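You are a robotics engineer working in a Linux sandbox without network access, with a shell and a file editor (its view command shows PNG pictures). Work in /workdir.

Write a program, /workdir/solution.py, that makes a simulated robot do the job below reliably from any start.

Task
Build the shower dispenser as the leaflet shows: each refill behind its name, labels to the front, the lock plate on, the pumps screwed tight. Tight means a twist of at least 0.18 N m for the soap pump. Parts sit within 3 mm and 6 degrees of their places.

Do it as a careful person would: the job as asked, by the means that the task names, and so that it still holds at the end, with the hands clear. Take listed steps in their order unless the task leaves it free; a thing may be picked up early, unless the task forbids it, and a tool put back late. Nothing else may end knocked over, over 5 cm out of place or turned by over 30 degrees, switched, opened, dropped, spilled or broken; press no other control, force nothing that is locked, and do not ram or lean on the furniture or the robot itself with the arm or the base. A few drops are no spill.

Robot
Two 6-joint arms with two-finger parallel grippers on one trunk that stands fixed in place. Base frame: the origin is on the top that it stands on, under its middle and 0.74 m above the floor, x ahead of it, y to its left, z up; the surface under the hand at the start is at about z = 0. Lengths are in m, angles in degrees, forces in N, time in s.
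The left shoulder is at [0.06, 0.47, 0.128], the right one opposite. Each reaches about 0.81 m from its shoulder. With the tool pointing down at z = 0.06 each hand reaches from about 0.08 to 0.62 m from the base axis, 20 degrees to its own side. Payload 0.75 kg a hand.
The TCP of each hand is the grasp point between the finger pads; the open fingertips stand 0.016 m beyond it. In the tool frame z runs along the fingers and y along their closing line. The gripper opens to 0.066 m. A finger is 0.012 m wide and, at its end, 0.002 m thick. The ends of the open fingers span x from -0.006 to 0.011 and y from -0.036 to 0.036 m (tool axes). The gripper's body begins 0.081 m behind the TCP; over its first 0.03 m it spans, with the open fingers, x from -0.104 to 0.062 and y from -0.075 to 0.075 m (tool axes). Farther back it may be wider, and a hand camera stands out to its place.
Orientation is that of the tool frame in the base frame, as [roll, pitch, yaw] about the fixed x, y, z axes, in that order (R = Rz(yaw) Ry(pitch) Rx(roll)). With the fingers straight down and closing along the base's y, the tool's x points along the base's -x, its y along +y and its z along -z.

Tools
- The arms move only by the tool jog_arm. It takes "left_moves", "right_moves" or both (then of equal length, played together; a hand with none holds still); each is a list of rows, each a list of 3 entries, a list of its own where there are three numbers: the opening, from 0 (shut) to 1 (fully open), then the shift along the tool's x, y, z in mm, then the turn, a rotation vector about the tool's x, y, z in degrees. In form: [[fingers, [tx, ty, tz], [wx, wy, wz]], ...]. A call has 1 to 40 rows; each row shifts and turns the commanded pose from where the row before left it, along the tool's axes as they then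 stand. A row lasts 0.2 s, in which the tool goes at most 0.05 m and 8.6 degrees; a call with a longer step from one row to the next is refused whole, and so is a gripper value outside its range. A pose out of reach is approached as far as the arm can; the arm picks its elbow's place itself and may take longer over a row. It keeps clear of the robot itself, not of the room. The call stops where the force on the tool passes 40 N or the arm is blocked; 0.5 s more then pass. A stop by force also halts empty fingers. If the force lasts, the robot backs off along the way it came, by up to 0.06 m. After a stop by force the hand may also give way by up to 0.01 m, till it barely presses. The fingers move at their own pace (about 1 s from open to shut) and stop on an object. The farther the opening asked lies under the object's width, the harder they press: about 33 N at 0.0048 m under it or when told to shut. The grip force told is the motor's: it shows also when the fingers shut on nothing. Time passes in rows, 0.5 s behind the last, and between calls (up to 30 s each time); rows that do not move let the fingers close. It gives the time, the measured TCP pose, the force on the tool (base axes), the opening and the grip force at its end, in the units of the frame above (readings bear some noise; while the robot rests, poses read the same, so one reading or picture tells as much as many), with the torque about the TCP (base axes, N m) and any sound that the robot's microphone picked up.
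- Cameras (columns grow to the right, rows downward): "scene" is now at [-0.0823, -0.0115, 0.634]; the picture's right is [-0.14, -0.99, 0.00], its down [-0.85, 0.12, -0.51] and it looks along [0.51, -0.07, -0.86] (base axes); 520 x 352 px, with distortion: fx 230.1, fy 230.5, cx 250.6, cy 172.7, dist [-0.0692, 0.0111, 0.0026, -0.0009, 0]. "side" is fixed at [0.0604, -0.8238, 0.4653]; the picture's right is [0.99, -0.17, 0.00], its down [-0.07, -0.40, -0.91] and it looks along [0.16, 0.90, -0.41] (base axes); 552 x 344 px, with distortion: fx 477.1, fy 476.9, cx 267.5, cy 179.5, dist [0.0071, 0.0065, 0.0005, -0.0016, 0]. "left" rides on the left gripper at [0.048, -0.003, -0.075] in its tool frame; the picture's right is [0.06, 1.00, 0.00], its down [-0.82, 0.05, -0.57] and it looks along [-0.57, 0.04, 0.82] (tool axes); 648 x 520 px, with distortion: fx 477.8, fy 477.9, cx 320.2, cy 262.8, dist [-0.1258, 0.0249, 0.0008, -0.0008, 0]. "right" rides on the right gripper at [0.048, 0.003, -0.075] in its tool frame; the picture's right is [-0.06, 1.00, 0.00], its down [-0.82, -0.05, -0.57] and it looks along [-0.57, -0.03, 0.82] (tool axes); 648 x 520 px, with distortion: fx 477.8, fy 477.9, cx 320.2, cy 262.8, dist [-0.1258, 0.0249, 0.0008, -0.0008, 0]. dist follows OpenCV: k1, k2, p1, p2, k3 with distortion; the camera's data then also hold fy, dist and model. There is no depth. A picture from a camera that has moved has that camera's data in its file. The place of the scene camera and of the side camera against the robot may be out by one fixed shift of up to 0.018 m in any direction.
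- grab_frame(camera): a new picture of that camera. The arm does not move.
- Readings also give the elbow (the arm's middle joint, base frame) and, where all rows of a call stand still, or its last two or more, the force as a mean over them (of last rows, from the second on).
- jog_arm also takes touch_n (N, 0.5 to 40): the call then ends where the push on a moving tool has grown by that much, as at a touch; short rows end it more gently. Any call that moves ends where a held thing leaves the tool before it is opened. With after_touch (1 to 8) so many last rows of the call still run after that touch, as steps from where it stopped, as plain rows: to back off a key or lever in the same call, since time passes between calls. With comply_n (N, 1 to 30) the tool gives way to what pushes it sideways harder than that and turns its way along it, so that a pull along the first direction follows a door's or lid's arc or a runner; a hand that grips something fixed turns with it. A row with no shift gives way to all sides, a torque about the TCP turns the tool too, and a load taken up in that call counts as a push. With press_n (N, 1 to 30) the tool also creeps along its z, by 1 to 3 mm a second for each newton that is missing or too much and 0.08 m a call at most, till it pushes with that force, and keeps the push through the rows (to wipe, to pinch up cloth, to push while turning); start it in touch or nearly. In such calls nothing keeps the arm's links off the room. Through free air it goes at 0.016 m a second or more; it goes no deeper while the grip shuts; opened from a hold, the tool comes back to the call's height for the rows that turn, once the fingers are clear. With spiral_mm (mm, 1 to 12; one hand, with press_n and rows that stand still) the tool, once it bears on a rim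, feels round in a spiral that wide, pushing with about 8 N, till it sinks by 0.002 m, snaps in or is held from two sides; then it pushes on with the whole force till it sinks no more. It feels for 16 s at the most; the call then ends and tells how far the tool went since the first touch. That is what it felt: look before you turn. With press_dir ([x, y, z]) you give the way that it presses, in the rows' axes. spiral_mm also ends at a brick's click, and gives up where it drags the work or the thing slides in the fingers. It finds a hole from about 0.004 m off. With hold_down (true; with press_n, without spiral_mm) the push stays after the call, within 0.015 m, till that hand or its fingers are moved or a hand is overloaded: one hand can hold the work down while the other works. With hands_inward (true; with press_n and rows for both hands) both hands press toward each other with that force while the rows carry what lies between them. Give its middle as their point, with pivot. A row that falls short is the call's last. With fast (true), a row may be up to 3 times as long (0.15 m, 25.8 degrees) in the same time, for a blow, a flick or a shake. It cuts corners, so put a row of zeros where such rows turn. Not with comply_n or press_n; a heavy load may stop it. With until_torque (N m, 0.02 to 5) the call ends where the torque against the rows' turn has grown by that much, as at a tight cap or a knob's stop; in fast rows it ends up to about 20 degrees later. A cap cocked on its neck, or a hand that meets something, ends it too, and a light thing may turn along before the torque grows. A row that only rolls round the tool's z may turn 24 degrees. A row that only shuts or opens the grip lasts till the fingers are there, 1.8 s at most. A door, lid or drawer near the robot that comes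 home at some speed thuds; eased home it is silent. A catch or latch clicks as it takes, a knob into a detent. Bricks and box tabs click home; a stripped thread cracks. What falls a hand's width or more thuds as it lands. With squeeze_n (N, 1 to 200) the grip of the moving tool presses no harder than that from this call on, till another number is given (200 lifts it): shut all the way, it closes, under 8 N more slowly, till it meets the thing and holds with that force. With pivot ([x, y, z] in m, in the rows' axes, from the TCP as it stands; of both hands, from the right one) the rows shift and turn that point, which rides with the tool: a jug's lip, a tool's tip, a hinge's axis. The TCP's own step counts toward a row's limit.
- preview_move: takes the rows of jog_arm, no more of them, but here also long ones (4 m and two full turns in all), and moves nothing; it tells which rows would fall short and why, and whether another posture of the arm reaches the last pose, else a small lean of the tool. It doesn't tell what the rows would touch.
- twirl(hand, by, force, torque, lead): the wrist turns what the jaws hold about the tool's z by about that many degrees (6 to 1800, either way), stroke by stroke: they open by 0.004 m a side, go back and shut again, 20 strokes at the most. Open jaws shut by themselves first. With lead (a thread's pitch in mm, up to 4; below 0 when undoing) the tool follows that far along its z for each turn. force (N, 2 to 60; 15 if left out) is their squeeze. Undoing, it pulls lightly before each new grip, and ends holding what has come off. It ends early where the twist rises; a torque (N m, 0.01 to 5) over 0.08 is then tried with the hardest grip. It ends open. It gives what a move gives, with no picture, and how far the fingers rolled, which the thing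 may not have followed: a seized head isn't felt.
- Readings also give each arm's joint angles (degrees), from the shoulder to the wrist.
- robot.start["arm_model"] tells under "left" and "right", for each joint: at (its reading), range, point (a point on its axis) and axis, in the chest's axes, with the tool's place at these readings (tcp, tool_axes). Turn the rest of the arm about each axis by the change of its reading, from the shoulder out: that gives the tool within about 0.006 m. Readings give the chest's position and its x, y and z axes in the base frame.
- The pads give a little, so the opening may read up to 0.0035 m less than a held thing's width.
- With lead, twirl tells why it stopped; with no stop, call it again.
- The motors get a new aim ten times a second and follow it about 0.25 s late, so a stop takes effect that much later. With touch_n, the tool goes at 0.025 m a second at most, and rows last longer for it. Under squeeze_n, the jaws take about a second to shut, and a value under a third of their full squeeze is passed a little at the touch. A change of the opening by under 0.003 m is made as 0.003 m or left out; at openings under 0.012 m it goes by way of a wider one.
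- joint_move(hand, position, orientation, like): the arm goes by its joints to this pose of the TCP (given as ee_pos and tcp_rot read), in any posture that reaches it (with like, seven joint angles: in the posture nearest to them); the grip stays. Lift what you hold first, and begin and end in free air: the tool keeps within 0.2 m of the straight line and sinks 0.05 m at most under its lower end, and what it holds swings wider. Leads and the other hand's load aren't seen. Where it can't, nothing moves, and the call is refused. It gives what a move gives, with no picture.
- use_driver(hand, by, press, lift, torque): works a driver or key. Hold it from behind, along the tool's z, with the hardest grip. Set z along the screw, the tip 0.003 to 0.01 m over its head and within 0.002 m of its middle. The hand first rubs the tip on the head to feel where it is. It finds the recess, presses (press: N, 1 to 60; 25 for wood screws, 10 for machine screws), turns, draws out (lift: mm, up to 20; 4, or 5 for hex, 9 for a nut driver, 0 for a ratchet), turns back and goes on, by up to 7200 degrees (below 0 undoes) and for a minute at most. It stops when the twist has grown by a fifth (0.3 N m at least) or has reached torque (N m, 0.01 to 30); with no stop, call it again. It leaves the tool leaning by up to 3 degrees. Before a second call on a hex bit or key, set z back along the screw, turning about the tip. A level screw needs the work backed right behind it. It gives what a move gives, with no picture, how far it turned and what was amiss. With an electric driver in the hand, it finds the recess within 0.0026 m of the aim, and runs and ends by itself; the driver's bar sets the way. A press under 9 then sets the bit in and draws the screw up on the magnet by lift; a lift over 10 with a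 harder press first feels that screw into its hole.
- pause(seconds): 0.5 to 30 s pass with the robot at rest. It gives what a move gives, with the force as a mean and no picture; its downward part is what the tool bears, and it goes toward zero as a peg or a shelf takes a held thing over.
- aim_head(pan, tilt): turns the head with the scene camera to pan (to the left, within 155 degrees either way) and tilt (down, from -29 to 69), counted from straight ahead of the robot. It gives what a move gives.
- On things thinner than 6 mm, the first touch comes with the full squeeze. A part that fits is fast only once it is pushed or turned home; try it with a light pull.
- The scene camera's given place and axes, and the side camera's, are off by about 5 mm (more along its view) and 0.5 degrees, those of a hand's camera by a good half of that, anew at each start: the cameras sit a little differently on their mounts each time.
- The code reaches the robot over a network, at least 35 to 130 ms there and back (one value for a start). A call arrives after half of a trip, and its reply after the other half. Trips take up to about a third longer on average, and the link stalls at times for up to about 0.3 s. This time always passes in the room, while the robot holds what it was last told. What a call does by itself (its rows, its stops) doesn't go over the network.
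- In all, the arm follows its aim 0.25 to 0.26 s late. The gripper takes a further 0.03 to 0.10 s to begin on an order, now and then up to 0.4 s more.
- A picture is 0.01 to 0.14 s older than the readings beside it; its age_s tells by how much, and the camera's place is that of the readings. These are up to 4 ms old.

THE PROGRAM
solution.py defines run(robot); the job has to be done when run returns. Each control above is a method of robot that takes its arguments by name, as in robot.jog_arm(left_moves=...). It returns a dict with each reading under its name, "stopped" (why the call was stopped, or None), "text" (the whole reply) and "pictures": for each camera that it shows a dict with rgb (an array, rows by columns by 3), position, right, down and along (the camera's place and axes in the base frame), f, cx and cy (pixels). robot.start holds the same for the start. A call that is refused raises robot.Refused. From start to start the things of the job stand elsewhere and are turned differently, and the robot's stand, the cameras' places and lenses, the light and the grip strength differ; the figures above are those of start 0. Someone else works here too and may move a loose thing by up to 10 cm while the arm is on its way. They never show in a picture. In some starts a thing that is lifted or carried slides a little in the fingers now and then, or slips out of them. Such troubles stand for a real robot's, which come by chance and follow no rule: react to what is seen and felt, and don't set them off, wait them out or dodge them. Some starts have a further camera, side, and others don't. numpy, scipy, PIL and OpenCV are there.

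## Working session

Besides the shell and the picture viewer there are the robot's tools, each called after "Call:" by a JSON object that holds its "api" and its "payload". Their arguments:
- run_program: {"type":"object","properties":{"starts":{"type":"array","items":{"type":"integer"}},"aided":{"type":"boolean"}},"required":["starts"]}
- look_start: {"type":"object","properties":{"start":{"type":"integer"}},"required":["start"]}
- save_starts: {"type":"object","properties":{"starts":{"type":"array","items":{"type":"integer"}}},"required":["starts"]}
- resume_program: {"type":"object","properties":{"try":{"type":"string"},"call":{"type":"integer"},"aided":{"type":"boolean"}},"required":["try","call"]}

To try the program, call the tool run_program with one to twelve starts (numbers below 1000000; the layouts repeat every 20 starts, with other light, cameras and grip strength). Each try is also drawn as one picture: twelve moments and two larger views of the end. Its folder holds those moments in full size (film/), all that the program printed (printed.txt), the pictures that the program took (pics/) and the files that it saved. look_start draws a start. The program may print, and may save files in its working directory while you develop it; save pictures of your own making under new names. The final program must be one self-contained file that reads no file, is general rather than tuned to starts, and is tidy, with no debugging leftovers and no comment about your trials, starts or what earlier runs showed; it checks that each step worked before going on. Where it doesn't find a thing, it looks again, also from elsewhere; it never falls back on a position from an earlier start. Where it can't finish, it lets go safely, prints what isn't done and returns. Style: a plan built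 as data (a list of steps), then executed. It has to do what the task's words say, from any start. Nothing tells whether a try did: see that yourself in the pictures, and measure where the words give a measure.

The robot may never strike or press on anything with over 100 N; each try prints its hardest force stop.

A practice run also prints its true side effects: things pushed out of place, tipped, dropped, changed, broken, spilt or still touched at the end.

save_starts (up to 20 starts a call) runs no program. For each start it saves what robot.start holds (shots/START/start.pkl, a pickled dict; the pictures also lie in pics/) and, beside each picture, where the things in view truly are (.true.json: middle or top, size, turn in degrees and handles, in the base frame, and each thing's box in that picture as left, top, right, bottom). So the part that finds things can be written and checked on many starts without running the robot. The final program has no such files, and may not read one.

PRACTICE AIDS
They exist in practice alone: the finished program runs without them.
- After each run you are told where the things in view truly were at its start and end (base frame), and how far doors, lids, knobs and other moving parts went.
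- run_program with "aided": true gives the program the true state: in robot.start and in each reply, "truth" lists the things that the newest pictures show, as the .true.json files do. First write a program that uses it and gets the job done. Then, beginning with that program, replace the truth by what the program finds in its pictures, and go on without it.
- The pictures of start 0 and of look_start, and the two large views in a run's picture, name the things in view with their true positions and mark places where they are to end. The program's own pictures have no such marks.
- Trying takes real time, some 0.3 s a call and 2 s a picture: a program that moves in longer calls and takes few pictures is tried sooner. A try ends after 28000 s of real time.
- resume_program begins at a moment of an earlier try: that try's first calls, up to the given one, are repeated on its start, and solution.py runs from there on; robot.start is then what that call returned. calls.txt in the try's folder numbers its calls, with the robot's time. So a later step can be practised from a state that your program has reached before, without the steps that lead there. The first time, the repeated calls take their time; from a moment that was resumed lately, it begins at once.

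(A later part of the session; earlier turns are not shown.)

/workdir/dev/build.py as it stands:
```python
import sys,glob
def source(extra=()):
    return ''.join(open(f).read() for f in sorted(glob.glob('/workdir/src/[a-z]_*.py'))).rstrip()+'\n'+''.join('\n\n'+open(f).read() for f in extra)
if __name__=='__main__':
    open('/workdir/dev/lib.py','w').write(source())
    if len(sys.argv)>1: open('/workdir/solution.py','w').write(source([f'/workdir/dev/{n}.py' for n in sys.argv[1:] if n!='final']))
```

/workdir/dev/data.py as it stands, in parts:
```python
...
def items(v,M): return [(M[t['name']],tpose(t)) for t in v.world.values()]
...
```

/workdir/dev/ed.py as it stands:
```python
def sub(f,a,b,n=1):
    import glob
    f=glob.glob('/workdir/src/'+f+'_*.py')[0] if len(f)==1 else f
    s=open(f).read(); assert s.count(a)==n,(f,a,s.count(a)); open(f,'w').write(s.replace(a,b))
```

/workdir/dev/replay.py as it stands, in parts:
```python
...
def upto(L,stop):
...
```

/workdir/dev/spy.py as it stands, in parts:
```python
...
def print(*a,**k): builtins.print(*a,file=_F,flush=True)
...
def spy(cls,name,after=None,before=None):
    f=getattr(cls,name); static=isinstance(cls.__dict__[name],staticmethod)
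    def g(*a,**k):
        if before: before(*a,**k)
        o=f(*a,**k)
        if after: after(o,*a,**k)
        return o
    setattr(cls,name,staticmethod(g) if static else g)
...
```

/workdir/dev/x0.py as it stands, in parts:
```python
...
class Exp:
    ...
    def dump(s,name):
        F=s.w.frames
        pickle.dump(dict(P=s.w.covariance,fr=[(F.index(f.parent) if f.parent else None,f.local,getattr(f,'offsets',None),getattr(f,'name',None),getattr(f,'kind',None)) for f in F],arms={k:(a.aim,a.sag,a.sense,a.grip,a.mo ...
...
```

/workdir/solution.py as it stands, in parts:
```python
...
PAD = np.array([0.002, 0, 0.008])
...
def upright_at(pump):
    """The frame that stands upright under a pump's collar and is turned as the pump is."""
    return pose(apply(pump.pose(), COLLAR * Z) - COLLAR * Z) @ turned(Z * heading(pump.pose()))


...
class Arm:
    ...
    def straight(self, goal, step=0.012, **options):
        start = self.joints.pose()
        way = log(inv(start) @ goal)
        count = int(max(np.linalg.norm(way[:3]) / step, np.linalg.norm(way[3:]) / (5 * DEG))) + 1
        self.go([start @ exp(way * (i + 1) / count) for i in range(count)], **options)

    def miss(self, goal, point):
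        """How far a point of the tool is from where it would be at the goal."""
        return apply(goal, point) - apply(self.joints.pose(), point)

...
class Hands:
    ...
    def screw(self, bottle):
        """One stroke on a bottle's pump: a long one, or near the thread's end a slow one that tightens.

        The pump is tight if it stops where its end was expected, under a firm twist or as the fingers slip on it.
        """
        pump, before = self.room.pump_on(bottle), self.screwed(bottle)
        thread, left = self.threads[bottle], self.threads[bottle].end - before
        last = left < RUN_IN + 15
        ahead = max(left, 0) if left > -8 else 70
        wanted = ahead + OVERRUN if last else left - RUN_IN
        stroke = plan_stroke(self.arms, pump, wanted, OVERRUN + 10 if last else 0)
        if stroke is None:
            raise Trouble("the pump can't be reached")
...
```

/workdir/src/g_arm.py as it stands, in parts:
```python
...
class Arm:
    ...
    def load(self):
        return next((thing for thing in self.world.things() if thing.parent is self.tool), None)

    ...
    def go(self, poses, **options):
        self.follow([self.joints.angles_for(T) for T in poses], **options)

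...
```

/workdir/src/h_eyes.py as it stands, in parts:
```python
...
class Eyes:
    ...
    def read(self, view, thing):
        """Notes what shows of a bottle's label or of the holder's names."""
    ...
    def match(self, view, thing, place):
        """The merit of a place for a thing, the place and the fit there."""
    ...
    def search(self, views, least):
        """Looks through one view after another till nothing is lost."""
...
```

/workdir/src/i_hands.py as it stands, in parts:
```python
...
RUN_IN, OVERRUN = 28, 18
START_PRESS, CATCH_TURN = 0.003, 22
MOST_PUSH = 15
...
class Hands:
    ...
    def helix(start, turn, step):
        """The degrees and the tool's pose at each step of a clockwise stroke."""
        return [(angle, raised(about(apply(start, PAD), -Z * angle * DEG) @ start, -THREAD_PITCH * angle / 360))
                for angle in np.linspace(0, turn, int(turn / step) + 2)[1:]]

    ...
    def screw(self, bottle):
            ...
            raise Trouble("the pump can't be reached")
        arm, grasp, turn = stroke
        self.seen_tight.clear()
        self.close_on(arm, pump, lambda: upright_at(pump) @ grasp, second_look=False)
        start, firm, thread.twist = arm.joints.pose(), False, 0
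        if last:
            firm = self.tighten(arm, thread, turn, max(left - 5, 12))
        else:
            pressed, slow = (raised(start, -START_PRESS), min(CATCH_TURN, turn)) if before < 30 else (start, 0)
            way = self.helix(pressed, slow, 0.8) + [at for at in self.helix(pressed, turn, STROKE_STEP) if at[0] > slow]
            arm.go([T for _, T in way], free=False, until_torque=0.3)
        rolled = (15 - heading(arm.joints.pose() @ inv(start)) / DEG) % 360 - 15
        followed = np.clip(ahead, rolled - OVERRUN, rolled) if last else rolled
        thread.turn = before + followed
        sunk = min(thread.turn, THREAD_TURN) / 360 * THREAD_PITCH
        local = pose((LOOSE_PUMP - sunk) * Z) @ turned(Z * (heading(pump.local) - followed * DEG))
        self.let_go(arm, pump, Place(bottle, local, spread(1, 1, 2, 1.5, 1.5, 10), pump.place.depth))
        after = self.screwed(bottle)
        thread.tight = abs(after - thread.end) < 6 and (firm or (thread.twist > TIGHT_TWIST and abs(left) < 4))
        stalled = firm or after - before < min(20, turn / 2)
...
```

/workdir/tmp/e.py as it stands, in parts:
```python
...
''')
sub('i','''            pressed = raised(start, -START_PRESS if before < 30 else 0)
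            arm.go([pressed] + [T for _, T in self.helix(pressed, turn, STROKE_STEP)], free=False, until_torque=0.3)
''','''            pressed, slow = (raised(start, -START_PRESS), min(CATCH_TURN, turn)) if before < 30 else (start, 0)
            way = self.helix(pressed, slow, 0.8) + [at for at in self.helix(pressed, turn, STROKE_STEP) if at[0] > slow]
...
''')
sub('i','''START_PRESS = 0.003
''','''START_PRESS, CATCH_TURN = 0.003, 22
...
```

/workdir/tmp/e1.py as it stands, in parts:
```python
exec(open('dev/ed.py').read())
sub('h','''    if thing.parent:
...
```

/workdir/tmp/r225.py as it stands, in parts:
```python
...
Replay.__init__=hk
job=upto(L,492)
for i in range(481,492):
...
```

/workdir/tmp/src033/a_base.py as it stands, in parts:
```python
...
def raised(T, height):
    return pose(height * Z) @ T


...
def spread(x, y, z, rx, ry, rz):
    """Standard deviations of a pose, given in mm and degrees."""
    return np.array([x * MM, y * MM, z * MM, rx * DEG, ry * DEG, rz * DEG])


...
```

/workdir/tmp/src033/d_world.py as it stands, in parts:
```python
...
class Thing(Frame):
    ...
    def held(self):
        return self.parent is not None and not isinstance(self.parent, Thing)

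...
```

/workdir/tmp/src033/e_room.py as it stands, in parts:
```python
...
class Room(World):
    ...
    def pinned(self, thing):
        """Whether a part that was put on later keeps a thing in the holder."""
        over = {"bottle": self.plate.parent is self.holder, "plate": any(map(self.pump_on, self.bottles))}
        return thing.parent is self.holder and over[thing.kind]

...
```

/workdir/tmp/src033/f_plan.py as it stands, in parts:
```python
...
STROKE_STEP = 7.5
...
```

```bash
cd /workdir; export OMP_NUM_THREADS=1 OPENBLAS_NUM_THREADS=1; cat > tmp/e2.py <<'E'
exec(open('dev/ed.py').read())
sub('i','START_PRESS, CATCH_TURN = 0.003, 22','START_PRESS = 0.003')
sub('i','''            pressed, slow = (raised(start, -START_PRESS), min(CATCH_TURN, turn)) if before < 30 else (start, 0)
            way = self.helix(pressed, slow, 0.8) + [at for at in self.helix(pressed, turn, STROKE_STEP) if at[0] > slow]
            arm.go([T for _, T in way], free=False, until_torque=0.3)
''','''            pressed = raised(start, -START_PRESS if before < 30 else 0)
            arm.go([pressed] + [T for _, T in self.helix(pressed, turn, STROKE_STEP)], free=False, until_torque=0.3)
''')
E
python tmp/e2.py; python dev/build.py; sed -i 's/^job=upto(L,492)/job=upto(L,455)/; /^for i in range(481/,$d' tmp/r225.py; python tmp/r225.py 2>&1 | grep -A7 "^43[18] {" | cut -c1-150
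```

```text
(no output)
```

```bash
cd /workdir; export OMP_NUM_THREADS=1 OPENBLAS_NUM_THREADS=1; python tmp/r225.py 2>&1 | tail -5 | cut -c1-150; cat > tmp/r225b.py <<'E'
exec(open('/workdir/tmp/r225.py').read().replace('job=upto(L,455)','''
_po=play_of
def play_of(thing):
    if R.i>415 and not thing.held() and thing.kind!='pump' and thing.world.pinned(thing): return spread(0.7, 0.7, 0.3, 0.3, 0.3, 1.5)
    return _po(thing)
job=upto(L,455)'''))
E
LIB=033 python tmp/r225b.py 2>&1 | grep -A7 "^43[18] " | cut -c1-150
```

```text
look over the holder: the holder is not where it was
replay ends at 266 grab_frame
431   refit pump 0.84 88 -> 0.84 88 [0. 0. 0. 0. 0. 0.]
431   refit shampoo 0.70 70 -> 0.70 70 [0. 0. 0. 0. 0. 0.]
431 {'pump': np.float64(0.84), 'shampoo': np.float64(0.7), 'pump stand': np.float64(0.4), 'lock plate': np.float64(0.83)}
     shampoo [-80.62   0.34  14.05] [-80.62   0.34  14.05] sd [0.23 0.2  0.25]
     body wash [79.37  0.24 14.65] [79.37  0.24 14.65] sd [0.22 0.31 0.23]
     conditioner [ 0.38 -0.06 14.59] [ 0.38 -0.06 14.59] sd [0.19 0.27 0.2 ]
     lock plate [ -0.33  -0.41 114.32] [ -0.33  -0.41 114.32] sd [0.2  0.15 0.2 ]
     pump in bottle frame [ -1.62   0.81 134.7 ] in tool [ 2.08 -2.26 94.64]
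replay ends at 438 jog_arm
```

```bash
cd /workdir; export OMP_NUM_THREADS=1 OPENBLAS_NUM_THREADS=1; cat dev/build.py; python dev/build.py dbg spy; ls dev/old | tail -3; cp solution.py dev/old/034.py
```

```text
import sys,glob
def source(extra=()):
    return ''.join(open(f).read() for f in sorted(glob.glob('/workdir/src/[a-z]_*.py'))).rstrip()+'\n'+''.join('\n\n'+open(f).read() for f in extra)
if __name__=='__main__':
    open('/workdir/dev/lib.py','w').write(source())
    if len(sys.argv)>1: open('/workdir/solution.py','w').write(source([f'/workdir/dev/{n}.py' for n in sys.argv[1:] if n!='final']))
032.py
033.py
src_023
```

Call:
{"api": "run_program", "payload": {"starts": [245,226,227,228,229,230,231,232,233,234,236,237], "aided": true}}

```text
start 245: the program ran to its end; ended at 899 s after 515 calls; force stops 0; side effects: none; picture: runs/034_start245/film.png
truly, at the start (base frame, m): dispenser holder middle [0.24, 0.003, 0.07], turned 72.0 degrees; shampoo refill middle [0.216, 0.25, 0.06], turned 0.0 degrees; conditioner refill middle [0.215, 0.331, 0.06], turned -75.0 degrees; body wash refill middle [0.014, 0.17, 0.06], turned -100.0 degrees; lock plate middle [0.101, 0.018, 0.019], turned -93.0 degrees; soap pump middle [0.08, -0.233, 0.07], turned 6.0 degrees; soap pump middle [0.143, -0.226, 0.07], turned 6.0 degrees; soap pump middle [0.209, -0.219, 0.07], turned 6.0 degrees; leaflet middle [0.467, 0.048, 0.133], turned -93.0 degrees; pump stand middle [0.143, -0.218, 0.037], turned -84.0 degrees; plate rest middle [0.101, 0.018, 0.008], turned -93.0 degrees
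truly, at the end (base frame, m): dispenser holder middle [0.24, 0.003, 0.07], turned 72.0 degrees; shampoo refill middle [0.215, -0.073, 0.074], turned 70.0 degrees; conditioner refill middle [0.24, 0.003, 0.074], turned 70.0 degrees; body wash refill middle [0.266, 0.079, 0.074], turned 70.0 degrees; lock plate middle [0.24, 0.003, 0.117], turned -108.0 degrees; soap pump middle [0.272, 0.077, 0.104], turned 72.0 degrees; soap pump middle [0.222, -0.075, 0.104], turned 72.0 degrees; soap pump middle [0.247, 0.001, 0.104], turned 72.0 degrees; pump stand middle [0.143, -0.22, 0.037], turned -83.0 degrees; leaflet middle [0.467, 0.048, 0.133], turned -93.0 degrees
The dispenser is built. END calls 516 cpu 141

start 226: the program ran to its end; ended at 1072 s after 600 calls; force stops 0; side effects: none; picture: runs/034_start226/film.png
truly, at the start (base frame, m): dispenser holder middle [0.351, -0.079, 0.07], turned -96.0 degrees; shampoo refill middle [0.407, 0.167, 0.06], turned 2.0 degrees; conditioner refill middle [0.371, 0.271, 0.06], turned -75.0 degrees; body wash refill middle [0.27, 0.185, 0.06], turned -120.0 degrees; lock plate middle [0.234, -0.015, 0.019], turned -83.0 degrees; soap pump middle [0.281, -0.345, 0.07], turned 5.0 degrees; soap pump middle [0.345, -0.339, 0.07], turned 5.0 degrees; soap pump middle [0.411, -0.333, 0.07], turned 5.0 degrees; plate rest middle [0.234, -0.015, 0.008], turned -83.0 degrees; pump stand middle [0.345, -0.331, 0.037], turned -85.0 degrees; leaflet middle [0.622, -0.108, 0.133], turned -94.0 degrees
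truly, at the end (base frame, m): dispenser holder middle [0.406, -0.109, 0.07], turned -96.0 degrees; shampoo refill middle [0.415, -0.03, 0.074], turned -97.0 degrees; conditioner refill middle [0.406, -0.109, 0.074], turned -98.0 degrees; body wash refill middle [0.398, -0.188, 0.074], turned -98.0 degrees; lock plate middle [0.406, -0.109, 0.117], turned 84.0 degrees; soap pump middle [0.391, -0.188, 0.104], turned -96.0 degrees; soap pump middle [0.4, -0.107, 0.104], turned -111.0 degrees; soap pump middle [0.409, -0.029, 0.104], turned -94.0 degrees; pump stand middle [0.343, -0.332, 0.037], turned -84.0 degrees; leaflet middle [0.622, -0.108, 0.133], turned -94.0 degrees
The dispenser is built. END calls 601 cpu 189

start 227: the program ran to its end; ended at 1048 s after 705 calls; force stops 0; side effects: none; picture: runs/034_start227/film.png
truly, at the start (base frame, m): dispenser holder middle [0.363, 0.008, 0.07], turned 103.0 degrees; shampoo refill middle [0.468, 0.232, 0.06], turned 163.0 degrees; conditioner refill middle [0.355, 0.343, 0.06], turned -75.0 degrees; body wash refill middle [0.236, 0.243, 0.06], turned -117.0 degrees; lock plate middle [0.23, -0.005, 0.019], turned -85.0 degrees; soap pump middle [0.299, -0.301, 0.07], turned 0.0 degrees; soap pump middle [0.364, -0.301, 0.07], turned 0.0 degrees; soap pump middle [0.43, -0.302, 0.07], turned 0.0 degrees; plate rest middle [0.23, -0.005, 0.008], turned -85.0 degrees; pump stand middle [0.364, -0.293, 0.037], turned -90.0 degrees; leaflet middle [0.625, -0.045, 0.133], turned -87.0 degrees
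truly, at the end (base frame, m): dispenser holder middle [0.363, 0.008, 0.07], turned 103.0 degrees; shampoo refill middle [0.382, -0.07, 0.074], turned 103.0 degrees; conditioner refill middle [0.363, 0.008, 0.074], turned 101.0 degrees; body wash refill middle [0.345, 0.086, 0.074], turned 102.0 degrees; lock plate middle [0.363, 0.007, 0.117], turned -77.0 degrees; soap pump middle [0.352, 0.087, 0.104], turned 103.0 degrees; soap pump middle [0.363, 0.001, 0.104], turned -4.0 degrees; soap pump middle [0.377, -0.075, 0.104], turned -39.0 degrees; pump stand middle [0.364, -0.294, 0.037], turned -91.0 degrees
The dispenser is built. END calls 706 cpu 147

start 228: the program ran to its end; ended at 1102 s after 653 calls; force stops 0; side effects: none; picture: runs/034_start228/film.png
truly, at the start (base frame, m): dispenser holder middle [0.374, 0.03, 0.07], turned -95.0 degrees; shampoo refill middle [0.381, 0.25, 0.06], turned -89.0 degrees; conditioner refill middle [0.386, 0.406, 0.06], turned -32.0 degrees; body wash refill middle [0.296, 0.297, 0.06], turned 154.0 degrees; lock plate middle [0.215, 0.103, 0.019], turned -76.0 degrees; soap pump middle [0.323, -0.236, 0.07], turned -3.0 degrees; soap pump middle [0.387, -0.239, 0.07], turned -3.0 degrees; soap pump middle [0.453, -0.243, 0.07], turned -3.0 degrees; plate rest middle [0.215, 0.103, 0.008], turned -76.0 degrees; pump stand middle [0.388, -0.231, 0.037], turned -93.0 degrees; leaflet middle [0.599, 0.159, 0.133], turned -80.0 degrees
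truly, at the end (base frame, m): dispenser holder middle [0.374, 0.03, 0.07], turned -95.0 degrees; shampoo refill middle [0.38, 0.11, 0.074], turned -97.0 degrees; conditioner refill middle [0.374, 0.03, 0.074], turned -96.0 degrees; body wash refill middle [0.367, -0.05, 0.074], turned -95.0 degrees; lock plate middle [0.373, 0.03, 0.117], turned 85.0 degrees; soap pump middle [0.374, 0.112, 0.104], turned -110.0 degrees; soap pump middle [0.361, -0.047, 0.104], turned -113.0 degrees; soap pump middle [0.369, 0.034, 0.104], turned -129.0 degrees; pump stand middle [0.387, -0.232, 0.037], turned -93.0 degrees; leaflet middle [0.599, 0.159, 0.133], turned -80.0 degrees; plate rest middle [0.214, 0.103, 0.008], turned -76.0 degrees
The dispenser is built. END calls 654 cpu 162

start 229: the program ran to its end; ended at 880 s after 494 calls; force stops 0; side effects: none; picture: runs/034_start229/film.png
truly, at the start (base frame, m): dispenser holder middle [0.32, 0.032, 0.07], turned 83.0 degrees; shampoo refill middle [0.406, 0.222, 0.06], turned 94.0 degrees; conditioner refill middle [0.354, 0.33, 0.06], turned -119.0 degrees; body wash refill middle [0.296, 0.237, 0.06], turned -70.0 degrees; lock plate middle [0.14, 0.061, 0.019], turned -79.0 degrees; soap pump middle [0.158, -0.247, 0.07], turned 2.0 degrees; soap pump middle [0.222, -0.245, 0.07], turned 2.0 degrees; soap pump middle [0.288, -0.243, 0.07], turned 2.0 degrees; pump stand middle [0.222, -0.237, 0.037], turned -88.0 degrees; plate rest middle [0.14, 0.061, 0.008], turned -79.0 degrees; leaflet middle [0.59, 0.115, 0.133], turned -85.0 degrees
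truly, at the end (base frame, m): dispenser holder middle [0.32, 0.032, 0.07], turned 83.0 degrees; shampoo refill middle [0.311, -0.047, 0.074], turned 81.0 degrees; conditioner refill middle [0.32, 0.032, 0.074], turned 81.0 degrees; body wash refill middle [0.33, 0.111, 0.074], turned 82.0 degrees; lock plate middle [0.32, 0.032, 0.117], turned 83.0 degrees; soap pump middle [0.336, 0.111, 0.104], turned 84.0 degrees; soap pump middle [0.318, -0.048, 0.104], turned 82.0 degrees; soap pump middle [0.327, 0.031, 0.104], turned 84.0 degrees; pump stand middle [0.222, -0.239, 0.037], turned -88.0 degrees; leaflet middle [0.59, 0.115, 0.133], turned -85.0 degrees
The dispenser is built. END calls 495 cpu 135

start 230: the program ran to its end; ended at 1051 s after 634 calls; force stops 0; side effects: none; picture: runs/034_start230/film.png
truly, at the start (base frame, m): dispenser holder middle [0.327, -0.021, 0.07], turned -109.0 degrees; shampoo refill middle [0.368, 0.225, 0.06], turned -108.0 degrees; conditioner refill middle [0.233, 0.294, 0.06], turned 41.0 degrees; body wash refill middle [0.287, 0.192, 0.06], turned -88.0 degrees; lock plate middle [0.158, -0.001, 0.019], turned -84.0 degrees; soap pump middle [0.267, -0.307, 0.07], turned 27.0 degrees; soap pump middle [0.324, -0.278, 0.07], turned 27.0 degrees; soap pump middle [0.383, -0.247, 0.07], turned 27.0 degrees; pump stand middle [0.321, -0.27, 0.037], turned -63.0 degrees; plate rest middle [0.158, -0.001, 0.008], turned -84.0 degrees; leaflet middle [0.591, -0.025, 0.133], turned -83.0 degrees
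truly, at the end (base frame, m): dispenser holder middle [0.327, -0.021, 0.07], turned -109.0 degrees; shampoo refill middle [0.354, 0.054, 0.074], turned -110.0 degrees; conditioner refill middle [0.327, -0.021, 0.074], turned -111.0 degrees; body wash refill middle [0.3, -0.097, 0.074], turned -110.0 degrees; lock plate middle [0.327, -0.022, 0.117], turned 71.0 degrees; soap pump middle [0.351, 0.061, 0.104], turned -153.0 degrees; soap pump middle [0.321, -0.019, 0.104], turned -109.0 degrees; soap pump middle [0.294, -0.095, 0.104], turned -109.0 degrees; pump stand middle [0.319, -0.272, 0.037], turned -63.0 degrees
The dispenser is built. END calls 635 cpu 183

start 231: the program ran to its end; ended at 942 s after 553 calls; force stops 0; side effects: none; picture: runs/034_start231/film.png
truly, at the start (base frame, m): dispenser holder middle [0.358, -0.05, 0.07], turned -90.0 degrees; shampoo refill middle [0.396, 0.264, 0.06], turned 11.0 degrees; conditioner refill middle [0.439, 0.371, 0.06], turned 145.0 degrees; body wash refill middle [0.232, 0.204, 0.06], turned -62.0 degrees; lock plate middle [0.211, -0.011, 0.019], turned -71.0 degrees; soap pump middle [0.282, -0.34, 0.07], turned 16.0 degrees; soap pump middle [0.344, -0.322, 0.07], turned 16.0 degrees; soap pump middle [0.407, -0.304, 0.07], turned 16.0 degrees; pump stand middle [0.342, -0.314, 0.037], turned -74.0 degrees; plate rest middle [0.211, -0.011, 0.008], turned -71.0 degrees; leaflet middle [0.61, 0.01, 0.133], turned -79.0 degrees
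truly, at the end (base frame, m): dispenser holder middle [0.358, -0.05, 0.07], turned -90.0 degrees; shampoo refill middle [0.358, 0.03, 0.074], turned -91.0 degrees; conditioner refill middle [0.358, -0.05, 0.074], turned -92.0 degrees; body wash refill middle [0.358, -0.13, 0.074], turned -92.0 degrees; lock plate middle [0.358, -0.051, 0.117], turned 90.0 degrees; soap pump middle [0.351, -0.13, 0.104], turned -89.0 degrees; soap pump middle [0.351, -0.05, 0.104], turned -90.0 degrees; soap pump middle [0.351, 0.03, 0.104], turned -91.0 degrees; pump stand middle [0.342, -0.314, 0.037], turned -74.0 degrees
The dispenser is built. END calls 554 cpu 141

start 232: the program ran to its end; ended at 985 s after 610 calls; force stops 0; side effects: none; picture: runs/034_start232/film.png
truly, at the start (base frame, m): dispenser holder middle [0.365, -0.058, 0.07], turned -94.0 degrees; shampoo refill middle [0.357, 0.206, 0.06], turned 34.0 degrees; conditioner refill middle [0.3, 0.33, 0.06], turned -115.0 degrees; body wash refill middle [0.267, 0.224, 0.06], turned 98.0 degrees; lock plate middle [0.188, -0.039, 0.019], turned -66.0 degrees; soap pump middle [0.273, -0.298, 0.07], turned -8.0 degrees; soap pump middle [0.337, -0.307, 0.07], turned -8.0 degrees; soap pump middle [0.403, -0.317, 0.07], turned -8.0 degrees; pump stand middle [0.339, -0.299, 0.037], turned -98.0 degrees; plate rest middle [0.188, -0.039, 0.008], turned -66.0 degrees; leaflet middle [0.646, -0.023, 0.133], turned -87.0 degrees
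truly, at the end (base frame, m): dispenser holder middle [0.365, -0.059, 0.07], turned -94.0 degrees; shampoo refill middle [0.371, 0.021, 0.074], turned -95.0 degrees; conditioner refill middle [0.365, -0.059, 0.074], turned -95.0 degrees; body wash refill middle [0.36, -0.138, 0.074], turned -95.0 degrees; lock plate middle [0.365, -0.059, 0.117], turned 86.0 degrees; soap pump middle [0.353, -0.138, 0.104], turned -92.0 degrees; soap pump middle [0.359, -0.058, 0.104], turned -94.0 degrees; soap pump middle [0.364, 0.022, 0.104], turned -94.0 degrees; pump stand middle [0.337, -0.3, 0.037], turned -98.0 degrees
The dispenser is built. END calls 611 cpu 150

start 233: the program ran to its end; ended at 1113 s after 680 calls; force stops 0; side effects: none; picture: runs/034_start233/film.png
truly, at the start (base frame, m): dispenser holder middle [0.404, -0.056, 0.07], turned 82.0 degrees; shampoo refill middle [0.462, 0.152, 0.06], turned -147.0 degrees; conditioner refill middle [0.374, 0.221, 0.06], turned -8.0 degrees; body wash refill middle [0.239, 0.174, 0.06], turned -70.0 degrees; lock plate middle [0.221, -0.031, 0.019], turned -90.0 degrees; soap pump middle [0.201, -0.28, 0.07], turned -37.0 degrees; soap pump middle [0.252, -0.319, 0.07], turned -37.0 degrees; soap pump middle [0.305, -0.358, 0.07], turned -37.0 degrees; pump stand middle [0.258, -0.313, 0.037], turned -127.0 degrees; plate rest middle [0.221, -0.031, 0.008], turned -90.0 degrees; leaflet middle [0.612, 0.061, 0.133], turned -89.0 degrees
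truly, at the end (base frame, m): dispenser holder middle [0.404, -0.056, 0.07], turned 82.0 degrees; shampoo refill middle [0.392, -0.135, 0.074], turned 80.0 degrees; conditioner refill middle [0.404, -0.056, 0.074], turned 80.0 degrees; body wash refill middle [0.415, 0.023, 0.074], turned 80.0 degrees; lock plate middle [0.403, -0.056, 0.117], turned 82.0 degrees; soap pump middle [0.421, 0.021, 0.104], turned 65.0 degrees; soap pump middle [0.399, -0.136, 0.104], turned 84.0 degrees; soap pump middle [0.41, -0.057, 0.104], turned 82.0 degrees; pump stand middle [0.256, -0.315, 0.037], turned -126.0 degrees
The dispenser is built. END calls 681 cpu 176

start 234: the program ran to its end; ended at 1112 s after 700 calls; force stops 0; side effects: none; picture: runs/034_start234/film.png
truly, at the start (base frame, m): dispenser holder middle [0.378, -0.083, 0.07], turned -82.0 degrees; shampoo refill middle [0.388, 0.13, 0.06], turned -101.0 degrees; conditioner refill middle [0.256, 0.245, 0.06], turned -98.0 degrees; body wash refill middle [0.297, 0.143, 0.06], turned -66.0 degrees; lock plate middle [0.195, -0.073, 0.019], turned -72.0 degrees; soap pump middle [0.296, -0.356, 0.07], turned 22.0 degrees; soap pump middle [0.356, -0.332, 0.07], turned 22.0 degrees; soap pump middle [0.417, -0.306, 0.07], turned 22.0 degrees; pump stand middle [0.353, -0.324, 0.037], turned -68.0 degrees; plate rest middle [0.195, -0.073, 0.008], turned -72.0 degrees; leaflet middle [0.618, -0.073, 0.133], turned -101.0 degrees
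truly, at the end (base frame, m): dispenser holder middle [0.378, -0.083, 0.07], turned -82.0 degrees; shampoo refill middle [0.367, -0.004, 0.074], turned -84.0 degrees; conditioner refill middle [0.379, -0.084, 0.074], turned -83.0 degrees; body wash refill middle [0.389, -0.163, 0.074], turned -84.0 degrees; lock plate middle [0.379, -0.083, 0.117], turned 98.0 degrees; soap pump middle [0.372, -0.085, 0.104], turned -82.0 degrees; soap pump middle [0.374, -0.003, 0.104], turned 104.0 degrees; soap pump middle [0.382, -0.161, 0.104], turned -101.0 degrees; pump stand middle [0.352, -0.324, 0.037], turned -68.0 degrees; plate rest middle [0.195, -0.073, 0.008], turned -72.0 degrees
The dispenser is built. END calls 701 cpu 167

start 236: the program ran to its end; ended at 857 s after 508 calls; force stops 0; side effects: none; picture: runs/034_start236/film.png
truly, at the start (base frame, m): dispenser holder middle [0.308, -0.041, 0.07], turned 94.0 degrees; shampoo refill middle [0.354, 0.152, 0.06], turned 0.0 degrees; conditioner refill middle [0.243, 0.344, 0.06], turned 26.0 degrees; body wash refill middle [0.266, 0.195, 0.06], turned -72.0 degrees; lock plate middle [0.17, -0.054, 0.019], turned -103.0 degrees; soap pump middle [0.135, -0.32, 0.07], turned 15.0 degrees; soap pump middle [0.197, -0.304, 0.07], turned 15.0 degrees; soap pump middle [0.261, -0.287, 0.07], turned 15.0 degrees; pump stand middle [0.196, -0.296, 0.037], turned -75.0 degrees; plate rest middle [0.17, -0.054, 0.008], turned -103.0 degrees; leaflet middle [0.578, -0.009, 0.133], turned -87.0 degrees
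truly, at the end (base frame, m): dispenser holder middle [0.308, -0.041, 0.07], turned 94.0 degrees; shampoo refill middle [0.313, -0.121, 0.074], turned 92.0 degrees; conditioner refill middle [0.308, -0.041, 0.074], turned 92.0 degrees; body wash refill middle [0.303, 0.039, 0.074], turned 92.0 degrees; lock plate middle [0.308, -0.041, 0.117], turned -86.0 degrees; soap pump middle [0.319, -0.12, 0.104], turned 93.0 degrees; soap pump middle [0.314, -0.041, 0.104], turned 93.0 degrees; soap pump middle [0.309, 0.037, 0.104], turned 76.0 degrees; pump stand middle [0.195, -0.297, 0.037], turned -76.0 degrees
The dispenser is built. END calls 509 cpu 137

start 237: the program ran to its end; ended at 1086 s after 659 calls; force stops 0; side effects: none; picture: runs/034_start237/film.png
truly, at the start (base frame, m): dispenser holder middle [0.299, -0.07, 0.07], turned 92.0 degrees; shampoo refill middle [0.412, 0.08, 0.06], turned -82.0 degrees; conditioner refill middle [0.438, 0.279, 0.06], turned 4.0 degrees; body wash refill middle [0.227, 0.145, 0.06], turned 127.0 degrees; lock plate middle [0.168, -0.086, 0.019], turned -100.0 degrees; soap pump middle [0.187, -0.344, 0.07], turned -18.0 degrees; soap pump middle [0.248, -0.364, 0.07], turned -18.0 degrees; soap pump middle [0.311, -0.384, 0.07], turned -18.0 degrees; leaflet middle [0.544, -0.192, 0.133], turned -82.0 degrees; pump stand middle [0.251, -0.356, 0.037], turned -108.0 degrees; plate rest middle [0.168, -0.086, 0.008], turned -100.0 degrees
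truly, at the end (base frame, m): dispenser holder middle [0.359, -0.148, 0.07], turned 93.0 degrees; shampoo refill middle [0.364, -0.227, 0.074], turned 92.0 degrees; conditioner refill middle [0.359, -0.147, 0.074], turned 93.0 degrees; body wash refill middle [0.355, -0.068, 0.074], turned 92.0 degrees; lock plate middle [0.36, -0.148, 0.117], turned 93.0 degrees; soap pump middle [0.37, -0.227, 0.104], turned 94.0 degrees; soap pump middle [0.359, -0.072, 0.104], turned 46.0 degrees; soap pump middle [0.365, -0.147, 0.104], turned 95.0 degrees; pump stand middle [0.25, -0.358, 0.037], turned -108.0 degrees; leaflet middle [0.544, -0.192, 0.133], turned -82.0 degrees; plate rest middle [0.168, -0.085, 0.008], turned -100.0 degrees
The dispenser is built. END calls 660 cpu 170
```

```bash
cd /workdir; python dev/sm.py 034 2>&1 | grep -E "^==|pump-" | sed 's/!#[0-9]*   REVIEW.*//' | cut -c1-230
```

```text
== 034_start226
#243 pump-r20 !# 254 jog_arm STOP stopped in row 8 (right hand): the held thing left the tool; the commanded pose is now the ! !set a pump on the shampoo: the pump slipped out of the fingers! D:pump 0.85 D:pump+ 0.80 
#263 pump-r20 >sham v1.6 1 r163 r247 r403 r558 r698 r727(0.11..0.46,max0.46)T 
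#383 pump-r0 >cond v0.6 0 r322 r644 r700 r743(0.09..0.48,max0.48) r743(0.34..0.35,max0.48)T 
#494 pump-r0 >body v0.6 0 r322 r644 r699 r729(0.08..0.42,max0.42)T 
== 034_start227
#199 pump-r40 >body v1.1 0 l269 l591 l699 l727(0.11..0.52,max0.52)T 
#311 pump-r20 >cond v0.9 -0 l269 l591 l700 l745(0.09..0.12,max0.20) l833(0.07..0.45,max0.45) l836(0.06..0.61,max0.61)T 
#494 pump-r10 >sham v1.4 1 r314 r635 r698 r744(0.08..0.14,max0.15) r832(0.04..0.08,max0.15) r867(0.09..0.42,max0.42) r870(0.44..0.46,max0.64)T 
== 034_start228
#207 pump-r0 >pump v0.6 1 
#245 pump-r60 >sham v0.6 0 l257 l571 l699 l745(0.08..0.45,max0.45) l745(0.42..0.42,max0.62)T 
#364 pump-r30 >cond v1.2 2 l256 l577 l699 l746(0.08..0.14,max0.18) l763(0.10..0.48,max0.48) l763(0.37..0.47,max0.55)T 
#509 pump-r10 >body v0.6 1 r322 r652 r699 r746(0.12..0.27,max0.35) r746(0.46..0.49,max0.55) r746(0.48..0.49,max0.76)T 
== 034_start229
#182 pump-r40 >body v1.3 2 l247 l569 l700 l727(0.08..0.45,max0.45)T 
#288 pump-r20 !#301 SLID pump [ 2.06 -1.87  0.86] 4! >cond v0.7 -1 l254 l574 l700 l728(0.07..0.55,max0.55)T 
#387 pump-r10 >sham !#407 SLID pump [-0.04  0.14 -0.12] 5! v1.9 2 r322 r644 r700 r729(0.08..0.53,max0.53)T 
== 034_start230
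#244 pump-r0 >pump v0.8 -0 
#279 pump-r40 >sham v1.1 2 l240 l561 l699 l745(0.09..0.11,max0.15) l770(0.08..0.55,max0.55) l772(0.48..0.57,max0.62)T 
#431 pump-r10 >cond v0.8 0 r307 r637 r699 r728(0.12..0.46,max0.46)T 
#529 pump-r0 >body v0.6 2 r307 r630 r700 r728(0.12..0.55,max0.55)T 
== 034_start231
#213 pump-r30 >sham v1.6 3 l264 l585 l699 l728(0.14..0.53,max0.53)T 
#320 pump-r10 >cond v1.0 8 P 2 r322 r643 r698 r727(0.09..0.42,max0.42)T 
#444 pump-r0 >body v0.6 1 r322 r645 r699 r728(0.06..0.46,max0.46)T 
== 034_start232
#255 pump-r30 >sham v1.7 9 P 2 l255 l586 l699 l728(0.04..0.53,max0.53)T 
#401 pump-r10 >cond v0.6 1 r322 r643 r700 r728(0.10..0.50,max0.50)T 
#502 pump-r0 >body v0.8 1 r331 r660 r699 r728(0.08..0.44,max0.44)T 
== 034_start233
#259 pump-r30 !#270 SLID pump [ 0.7  -0.79  0.47] 7! >body v1.4 3 l135 l299 l463 l538 l680 l700 l742(0.11..0.39,max0.43) l745(0.48..0.57,max0.58) l746(0.36..0.36,max0.70)T 
#455 pump-r20 !#468 SLID pump [-0.2  -0.66  1.25] 5! >cond !#472 SLID pump [ 0.02 -0.06  0.67] 6! v1.2 2 !# 505 jog_arm STOP stopped in row 11 (right hand): the torque grew by the amount asked; the commanded pose is ! r49 r333 r65
#574 pump-r0 >sham v0.6 1 r321 r643 r701 r726(0.09..0.41,max0.41)T 
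== 034_start234
#239 pump-r20 >sham v1.2 1 r171 l336 l493 l650 l700 r746(0.09..0.16,max0.16) r834(0.07..0.12,max0.20) r898(0.09..0.46,max0.46) r901(0.49..0.76,max0.76)T 
#483 pump-r10 >cond v0.5 1 r316 r638 r700 r728(0.11..0.44,max0.44)T 
#572 pump-r0 >body !#587 SLID pump [0.17 0.16 4.33] 8! v0.6 1 r313 r636 r700 r743(0.10..0.52,max0.52) r746(0.60..0.60,max0.80)T 
== 034_start236
#187 pump-r20 >body v1.6 1 l269 l599 l699 l742(0.10..0.46,max0.46) l746(0.50..0.63,max0.76)T 
#317 pump-r10 >cond v1.3 1 r322 r644 r700 r728(0.08..0.51,max0.51)T 
#412 pump-r20 >sham v1.2 1 r329 r651 r701 r728(0.09..0.48,max0.48)T 
== 034_start237
#331 pump-r10 >body v1.3 1 r323 r651 r700 r746(0.09..0.14,max0.14) r773(0.09..0.42,max0.42) r776(0.49..0.49,max0.70)T 
#468 pump-r0 >cond v0.6 1 r329 r657 r700 r727(0.07..0.45,max0.45)T 
#557 pump-r10 >sham v1.0 1 r322 r653 r700 r728(0.10..0.45,max0.45)T 
== 034_start245
#206 pump-r30 >body v1.3 1 l240 l562 l699 l729(0.08..0.52,max0.52)T 
#312 pump-r10 >cond v0.6 1 r299 r621 r701 r727(0.12..0.45,max0.45)T 
#420 pump-r0 >sham v0.5 1 r299 r621 r701 r728(0.08..0.45,max0.45)T 
```

```bash
cd /workdir; cat > tmp/st5.py <<'E'
import glob,re,pickle,numpy as np
rows=[]
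for f in sorted(glob.glob('runs/03[0-9]_start*/spy.txt')):
    T=open(f).read().split('\n'); L=None
    for i,l in enumerate(T):
        if 'STEP screw the' in l:
            seg=[]
            for m in T[i+1:]:
                if 'STEP' in m: break
                seg.append(m)
            st=[re.search(r"stroke \['(\w+)'\] now (-?\d+).*z (\S+) tight (\w+)",m) for m in seg]; st=[m for m in st if m]
            if not st or st[-1][4]!='True' or int(st[0][2])<100: continue
            L=L or pickle.load(open(f[:-7]+'log.pkl','rb'))
            n=int(re.match(r'#(\d+)',l)[1]); s=st[0][1]
            j=next(j for j in range(n+1,len(L)) if L[j][0]=='jog_arm' and s+'_moves' in L[j][1] and L[j][1][s+'_moves'][0][0]==0)
            o0,o,o2=L[j-1][2],L[j][2],L[j+1][2]
            if 'truth' not in o or s+'_ee_pos' not in o0: continue
            def near(o):
                ps=[t for t in o['truth'] if t['name']=='soap pump']
                return min(ps,key=lambda t:np.linalg.norm(np.array(t['centre'][:2])-o[s+'_ee_pos'][:2])) if ps else None
            p0,p,p2=near(o0),near(o),near(o2)
            if not p: continue
            F=np.array(o[s+'_ft_force'])-o0[s+'_ft_force']; d=1000*(np.array(o[s+'_ee_pos'])-o0[s+'_ee_pos'])
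            rows.append(dict(late=int(st[-1][2])-728,tilt=p['tilt'],z0=p0['centre'][2]*1000,z=p['centre'][2]*1000,dyaw=abs((p['yaw']-p0['yaw']+180)%360-180),syaw=(p['yaw']-p0['yaw']+180)%360-180,open=o[s+'_opening']*1000,Fxy=np.hypot(*F[:2]),Fz=F[2],dxy=np.hypot(*d[:2]),dz=d[2],lean=np.hypot(180-abs(o[s+'_tcp_rot'][0]),o[s+'_tcp_rot'][1]),grip=o[s+'_finger_force'],tilt2=p2['tilt'],Fz2=o2[s+'_ft_force'][2],sink=1000*(o[s+'_ee_pos'][2]-o2[s+'_ee_pos'][2])-3*int(st[0][2])/360,left=s=='left'))
print(len(rows))
late=np.array([r['late'] for r in rows])
for k in rows[0]:
    v=np.array([float(r[k]) for r in rows])
    print('%-6s'%k,' '.join('%7.2f+-%.2f'%(v[m].mean(),v[m].std()/m.sum()**.5) for m in (late<8,(late>=8)&(late<25),late>=25)))
print((late<8).sum(),((late>=8)&(late<25)).sum(),(late>=25).sum())
pickle.dump(rows,open('tmp/catch.pkl','wb'))
E
python tmp/st5.py
```

```text
177
late     -0.08+-0.10   16.79+-0.30   88.33+-14.63
tilt      0.10+-0.04    0.09+-0.05    0.08+-0.08
z0      110.00+-0.00  110.00+-0.00  110.00+-0.00
z       110.02+-0.02  110.24+-0.10  110.92+-0.45
dyaw      0.05+-0.02    0.03+-0.03    0.17+-0.11
syaw      0.01+-0.02   -0.03+-0.03    0.00+-0.12
open     29.78+-0.02   29.72+-0.05   29.80+-0.04
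Fxy       3.80+-0.35    8.12+-1.11    6.19+-0.97
Fz        0.95+-0.21    0.04+-0.49    2.12+-0.76
dxy       0.61+-0.07    0.89+-0.10    0.61+-0.10
dz       -0.36+-0.09    0.25+-0.21    1.73+-0.62
lean      3.52+-0.47    4.04+-0.78    5.12+-2.35
grip     29.45+-0.38   28.52+-0.76   30.65+-0.95
tilt2     0.08+-0.02    0.24+-0.09    0.33+-0.14
Fz2       2.73+-0.23    2.42+-0.37   -0.00+-1.18
sink     -0.38+-0.13   -0.37+-0.18   -0.04+-0.78
left      0.27+-0.04    0.39+-0.09    0.58+-0.14
132 33 12
```

```bash
cd /workdir; python - <<'E'
import pickle,numpy as np
R=pickle.load(open('tmp/catch.pkl','rb'))
late=np.array([r['late'] for r in R])
for k,b in (('Fxy',[0,1,2,4,6,9,13,40]),('dz',[-9,-1,-.3,.3,1,2,9]),('z',[100,110.5,111.5,130]),('dxy',[0,.1,.3,.6,1,2,9]),('Fz2',[-20,-1,1,3,5,30])):
    v=np.array([r[k] for r in R]); print(k,[ (b[i],int(((v>=b[i])&(v<b[i+1])&(late>7)).sum()),int(((v>=b[i])&(v<b[i+1])).sum())) for i in range(len(b)-1)])
for r in R:
    if r['late']>25: print({k:round(float(v),1) for k,v in r.items() if k in('late','z','Fxy','Fz','dxy','dz','lean','Fz2','sink','left')})
E
```

```text
Fxy [(0, 3, 26), (1, 4, 38), (2, 7, 47), (4, 5, 18), (6, 14, 21), (9, 3, 10), (13, 9, 17)]
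dz [(-9, 5, 27), (-1, 3, 28), (-0.3, 14, 91), (0.3, 11, 15), (1, 6, 8), (2, 6, 8)]
z [(100, 35, 165), (110.5, 5, 6), (111.5, 5, 6)]
dxy [(0, 2, 8), (0.1, 6, 35), (0.3, 13, 63), (0.6, 11, 40), (1, 12, 28), (2, 1, 3)]
Fz2 [(-20, 3, 9), (-1, 15, 47), (1, 8, 43), (3, 14, 48), (5, 5, 30)]
{'late': 50.0, 'z': 111.0, 'Fxy': 0.7, 'Fz': 4.3, 'dxy': 0.2, 'dz': 1.3, 'lean': 3.7, 'Fz2': 0.1, 'sink': -0.1, 'left': 1.0}
{'late': 34.0, 'z': 110.0, 'Fxy': 3.2, 'Fz': 1.8, 'dxy': 0.5, 'dz': 1.4, 'lean': 2.2, 'Fz2': 0.1, 'sink': 0.1, 'left': 1.0}
{'late': 57.0, 'z': 110.0, 'Fxy': 4.0, 'Fz': 2.8, 'dxy': 0.4, 'dz': 0.2, 'lean': 2.7, 'Fz2': 2.6, 'sink': -0.3, 'left': 0.0}
{'late': 175.0, 'z': 115.0, 'Fxy': 6.1, 'Fz': 4.7, 'dxy': 0.8, 'dz': 5.6, 'lean': 1.3, 'Fz2': -1.0, 'sink': 3.7, 'left': 1.0}
{'late': 118.0, 'z': 110.0, 'Fxy': 6.4, 'Fz': -0.2, 'dxy': 1.5, 'dz': 0.4, 'lean': 1.5, 'Fz2': 1.8, 'sink': -5.2, 'left': 0.0}
{'late': 76.0, 'z': 110.0, 'Fxy': 8.6, 'Fz': 5.2, 'dxy': 0.2, 'dz': 0.0, 'lean': 4.1, 'Fz2': 4.1, 'sink': -2.2, 'left': 1.0}
{'late': 108.0, 'z': 110.0, 'Fxy': 7.3, 'Fz': -2.2, 'dxy': 0.5, 'dz': 0.5, 'lean': 3.2, 'Fz2': -9.8, 'sink': -1.2, 'left': 1.0}
{'late': 142.0, 'z': 110.0, 'Fxy': 7.2, 'Fz': 1.4, 'dxy': 0.8, 'dz': 2.7, 'lean': 1.9, 'Fz2': -4.0, 'sink': -1.6, 'left': 0.0}
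{'late': 35.0, 'z': 110.0, 'Fxy': 13.6, 'Fz': -3.3, 'dxy': 0.5, 'dz': 0.3, 'lean': 4.4, 'Fz2': 2.4, 'sink': 0.2, 'left': 1.0}
{'late': 44.0, 'z': 112.0, 'Fxy': 8.1, 'Fz': 3.2, 'dxy': 0.8, 'dz': 1.2, 'lean': 2.8, 'Fz2': 3.8, 'sink': 1.1, 'left': 1.0}
{'late': 173.0, 'z': 113.0, 'Fxy': 7.6, 'Fz': 3.9, 'dxy': 0.6, 'dz': 6.9, 'lean': 31.9, 'Fz2': -4.6, 'sink': 6.0, 'left': 0.0}
{'late': 48.0, 'z': 110.0, 'Fxy': 1.4, 'Fz': 3.9, 'dxy': 0.4, 'dz': 0.3, 'lean': 1.6, 'Fz2': 4.5, 'sink': -0.8, 'left': 0.0}
```

```bash
cd /workdir; export OMP_NUM_THREADS=1 OPENBLAS_NUM_THREADS=1; cat > tmp/e3.py <<'E'
exec(open('dev/ed.py').read())
sub('i','START_PRESS = 0.003','START_PRESS = 0.004')
sub('i','''        else:
            pressed = raised(start, -START_PRESS if before < 30 else 0)
            arm.go([pressed] + [T for _, T in self.helix(pressed, turn, STROKE_STEP)], free=False, until_torque=0.3)
''','''        else:
            if before < 30:
                start = raised(start, min(arm.miss(upright_at(pump) @ grasp, PAD)[2], 0) - START_PRESS)
                arm.straight(start, free=False)
            arm.go([T for _, T in self.helix(start, turn, STROKE_STEP)], free=False, until_torque=0.3)
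''')
sub('i','''        The pump is tight if it stops where its end was expected, under a firm twist or as the fingers slip on it.
''','''        A loose pump is pressed down first, so that its thread takes at once.
        The pump is tight if it stops where its end was expected, under a firm twist or as the fingers slip on it.
''')
E
python tmp/e3.py; python dev/build.py dbg spy; cp solution.py dev/old/035.py
```

```text
(no output)
```

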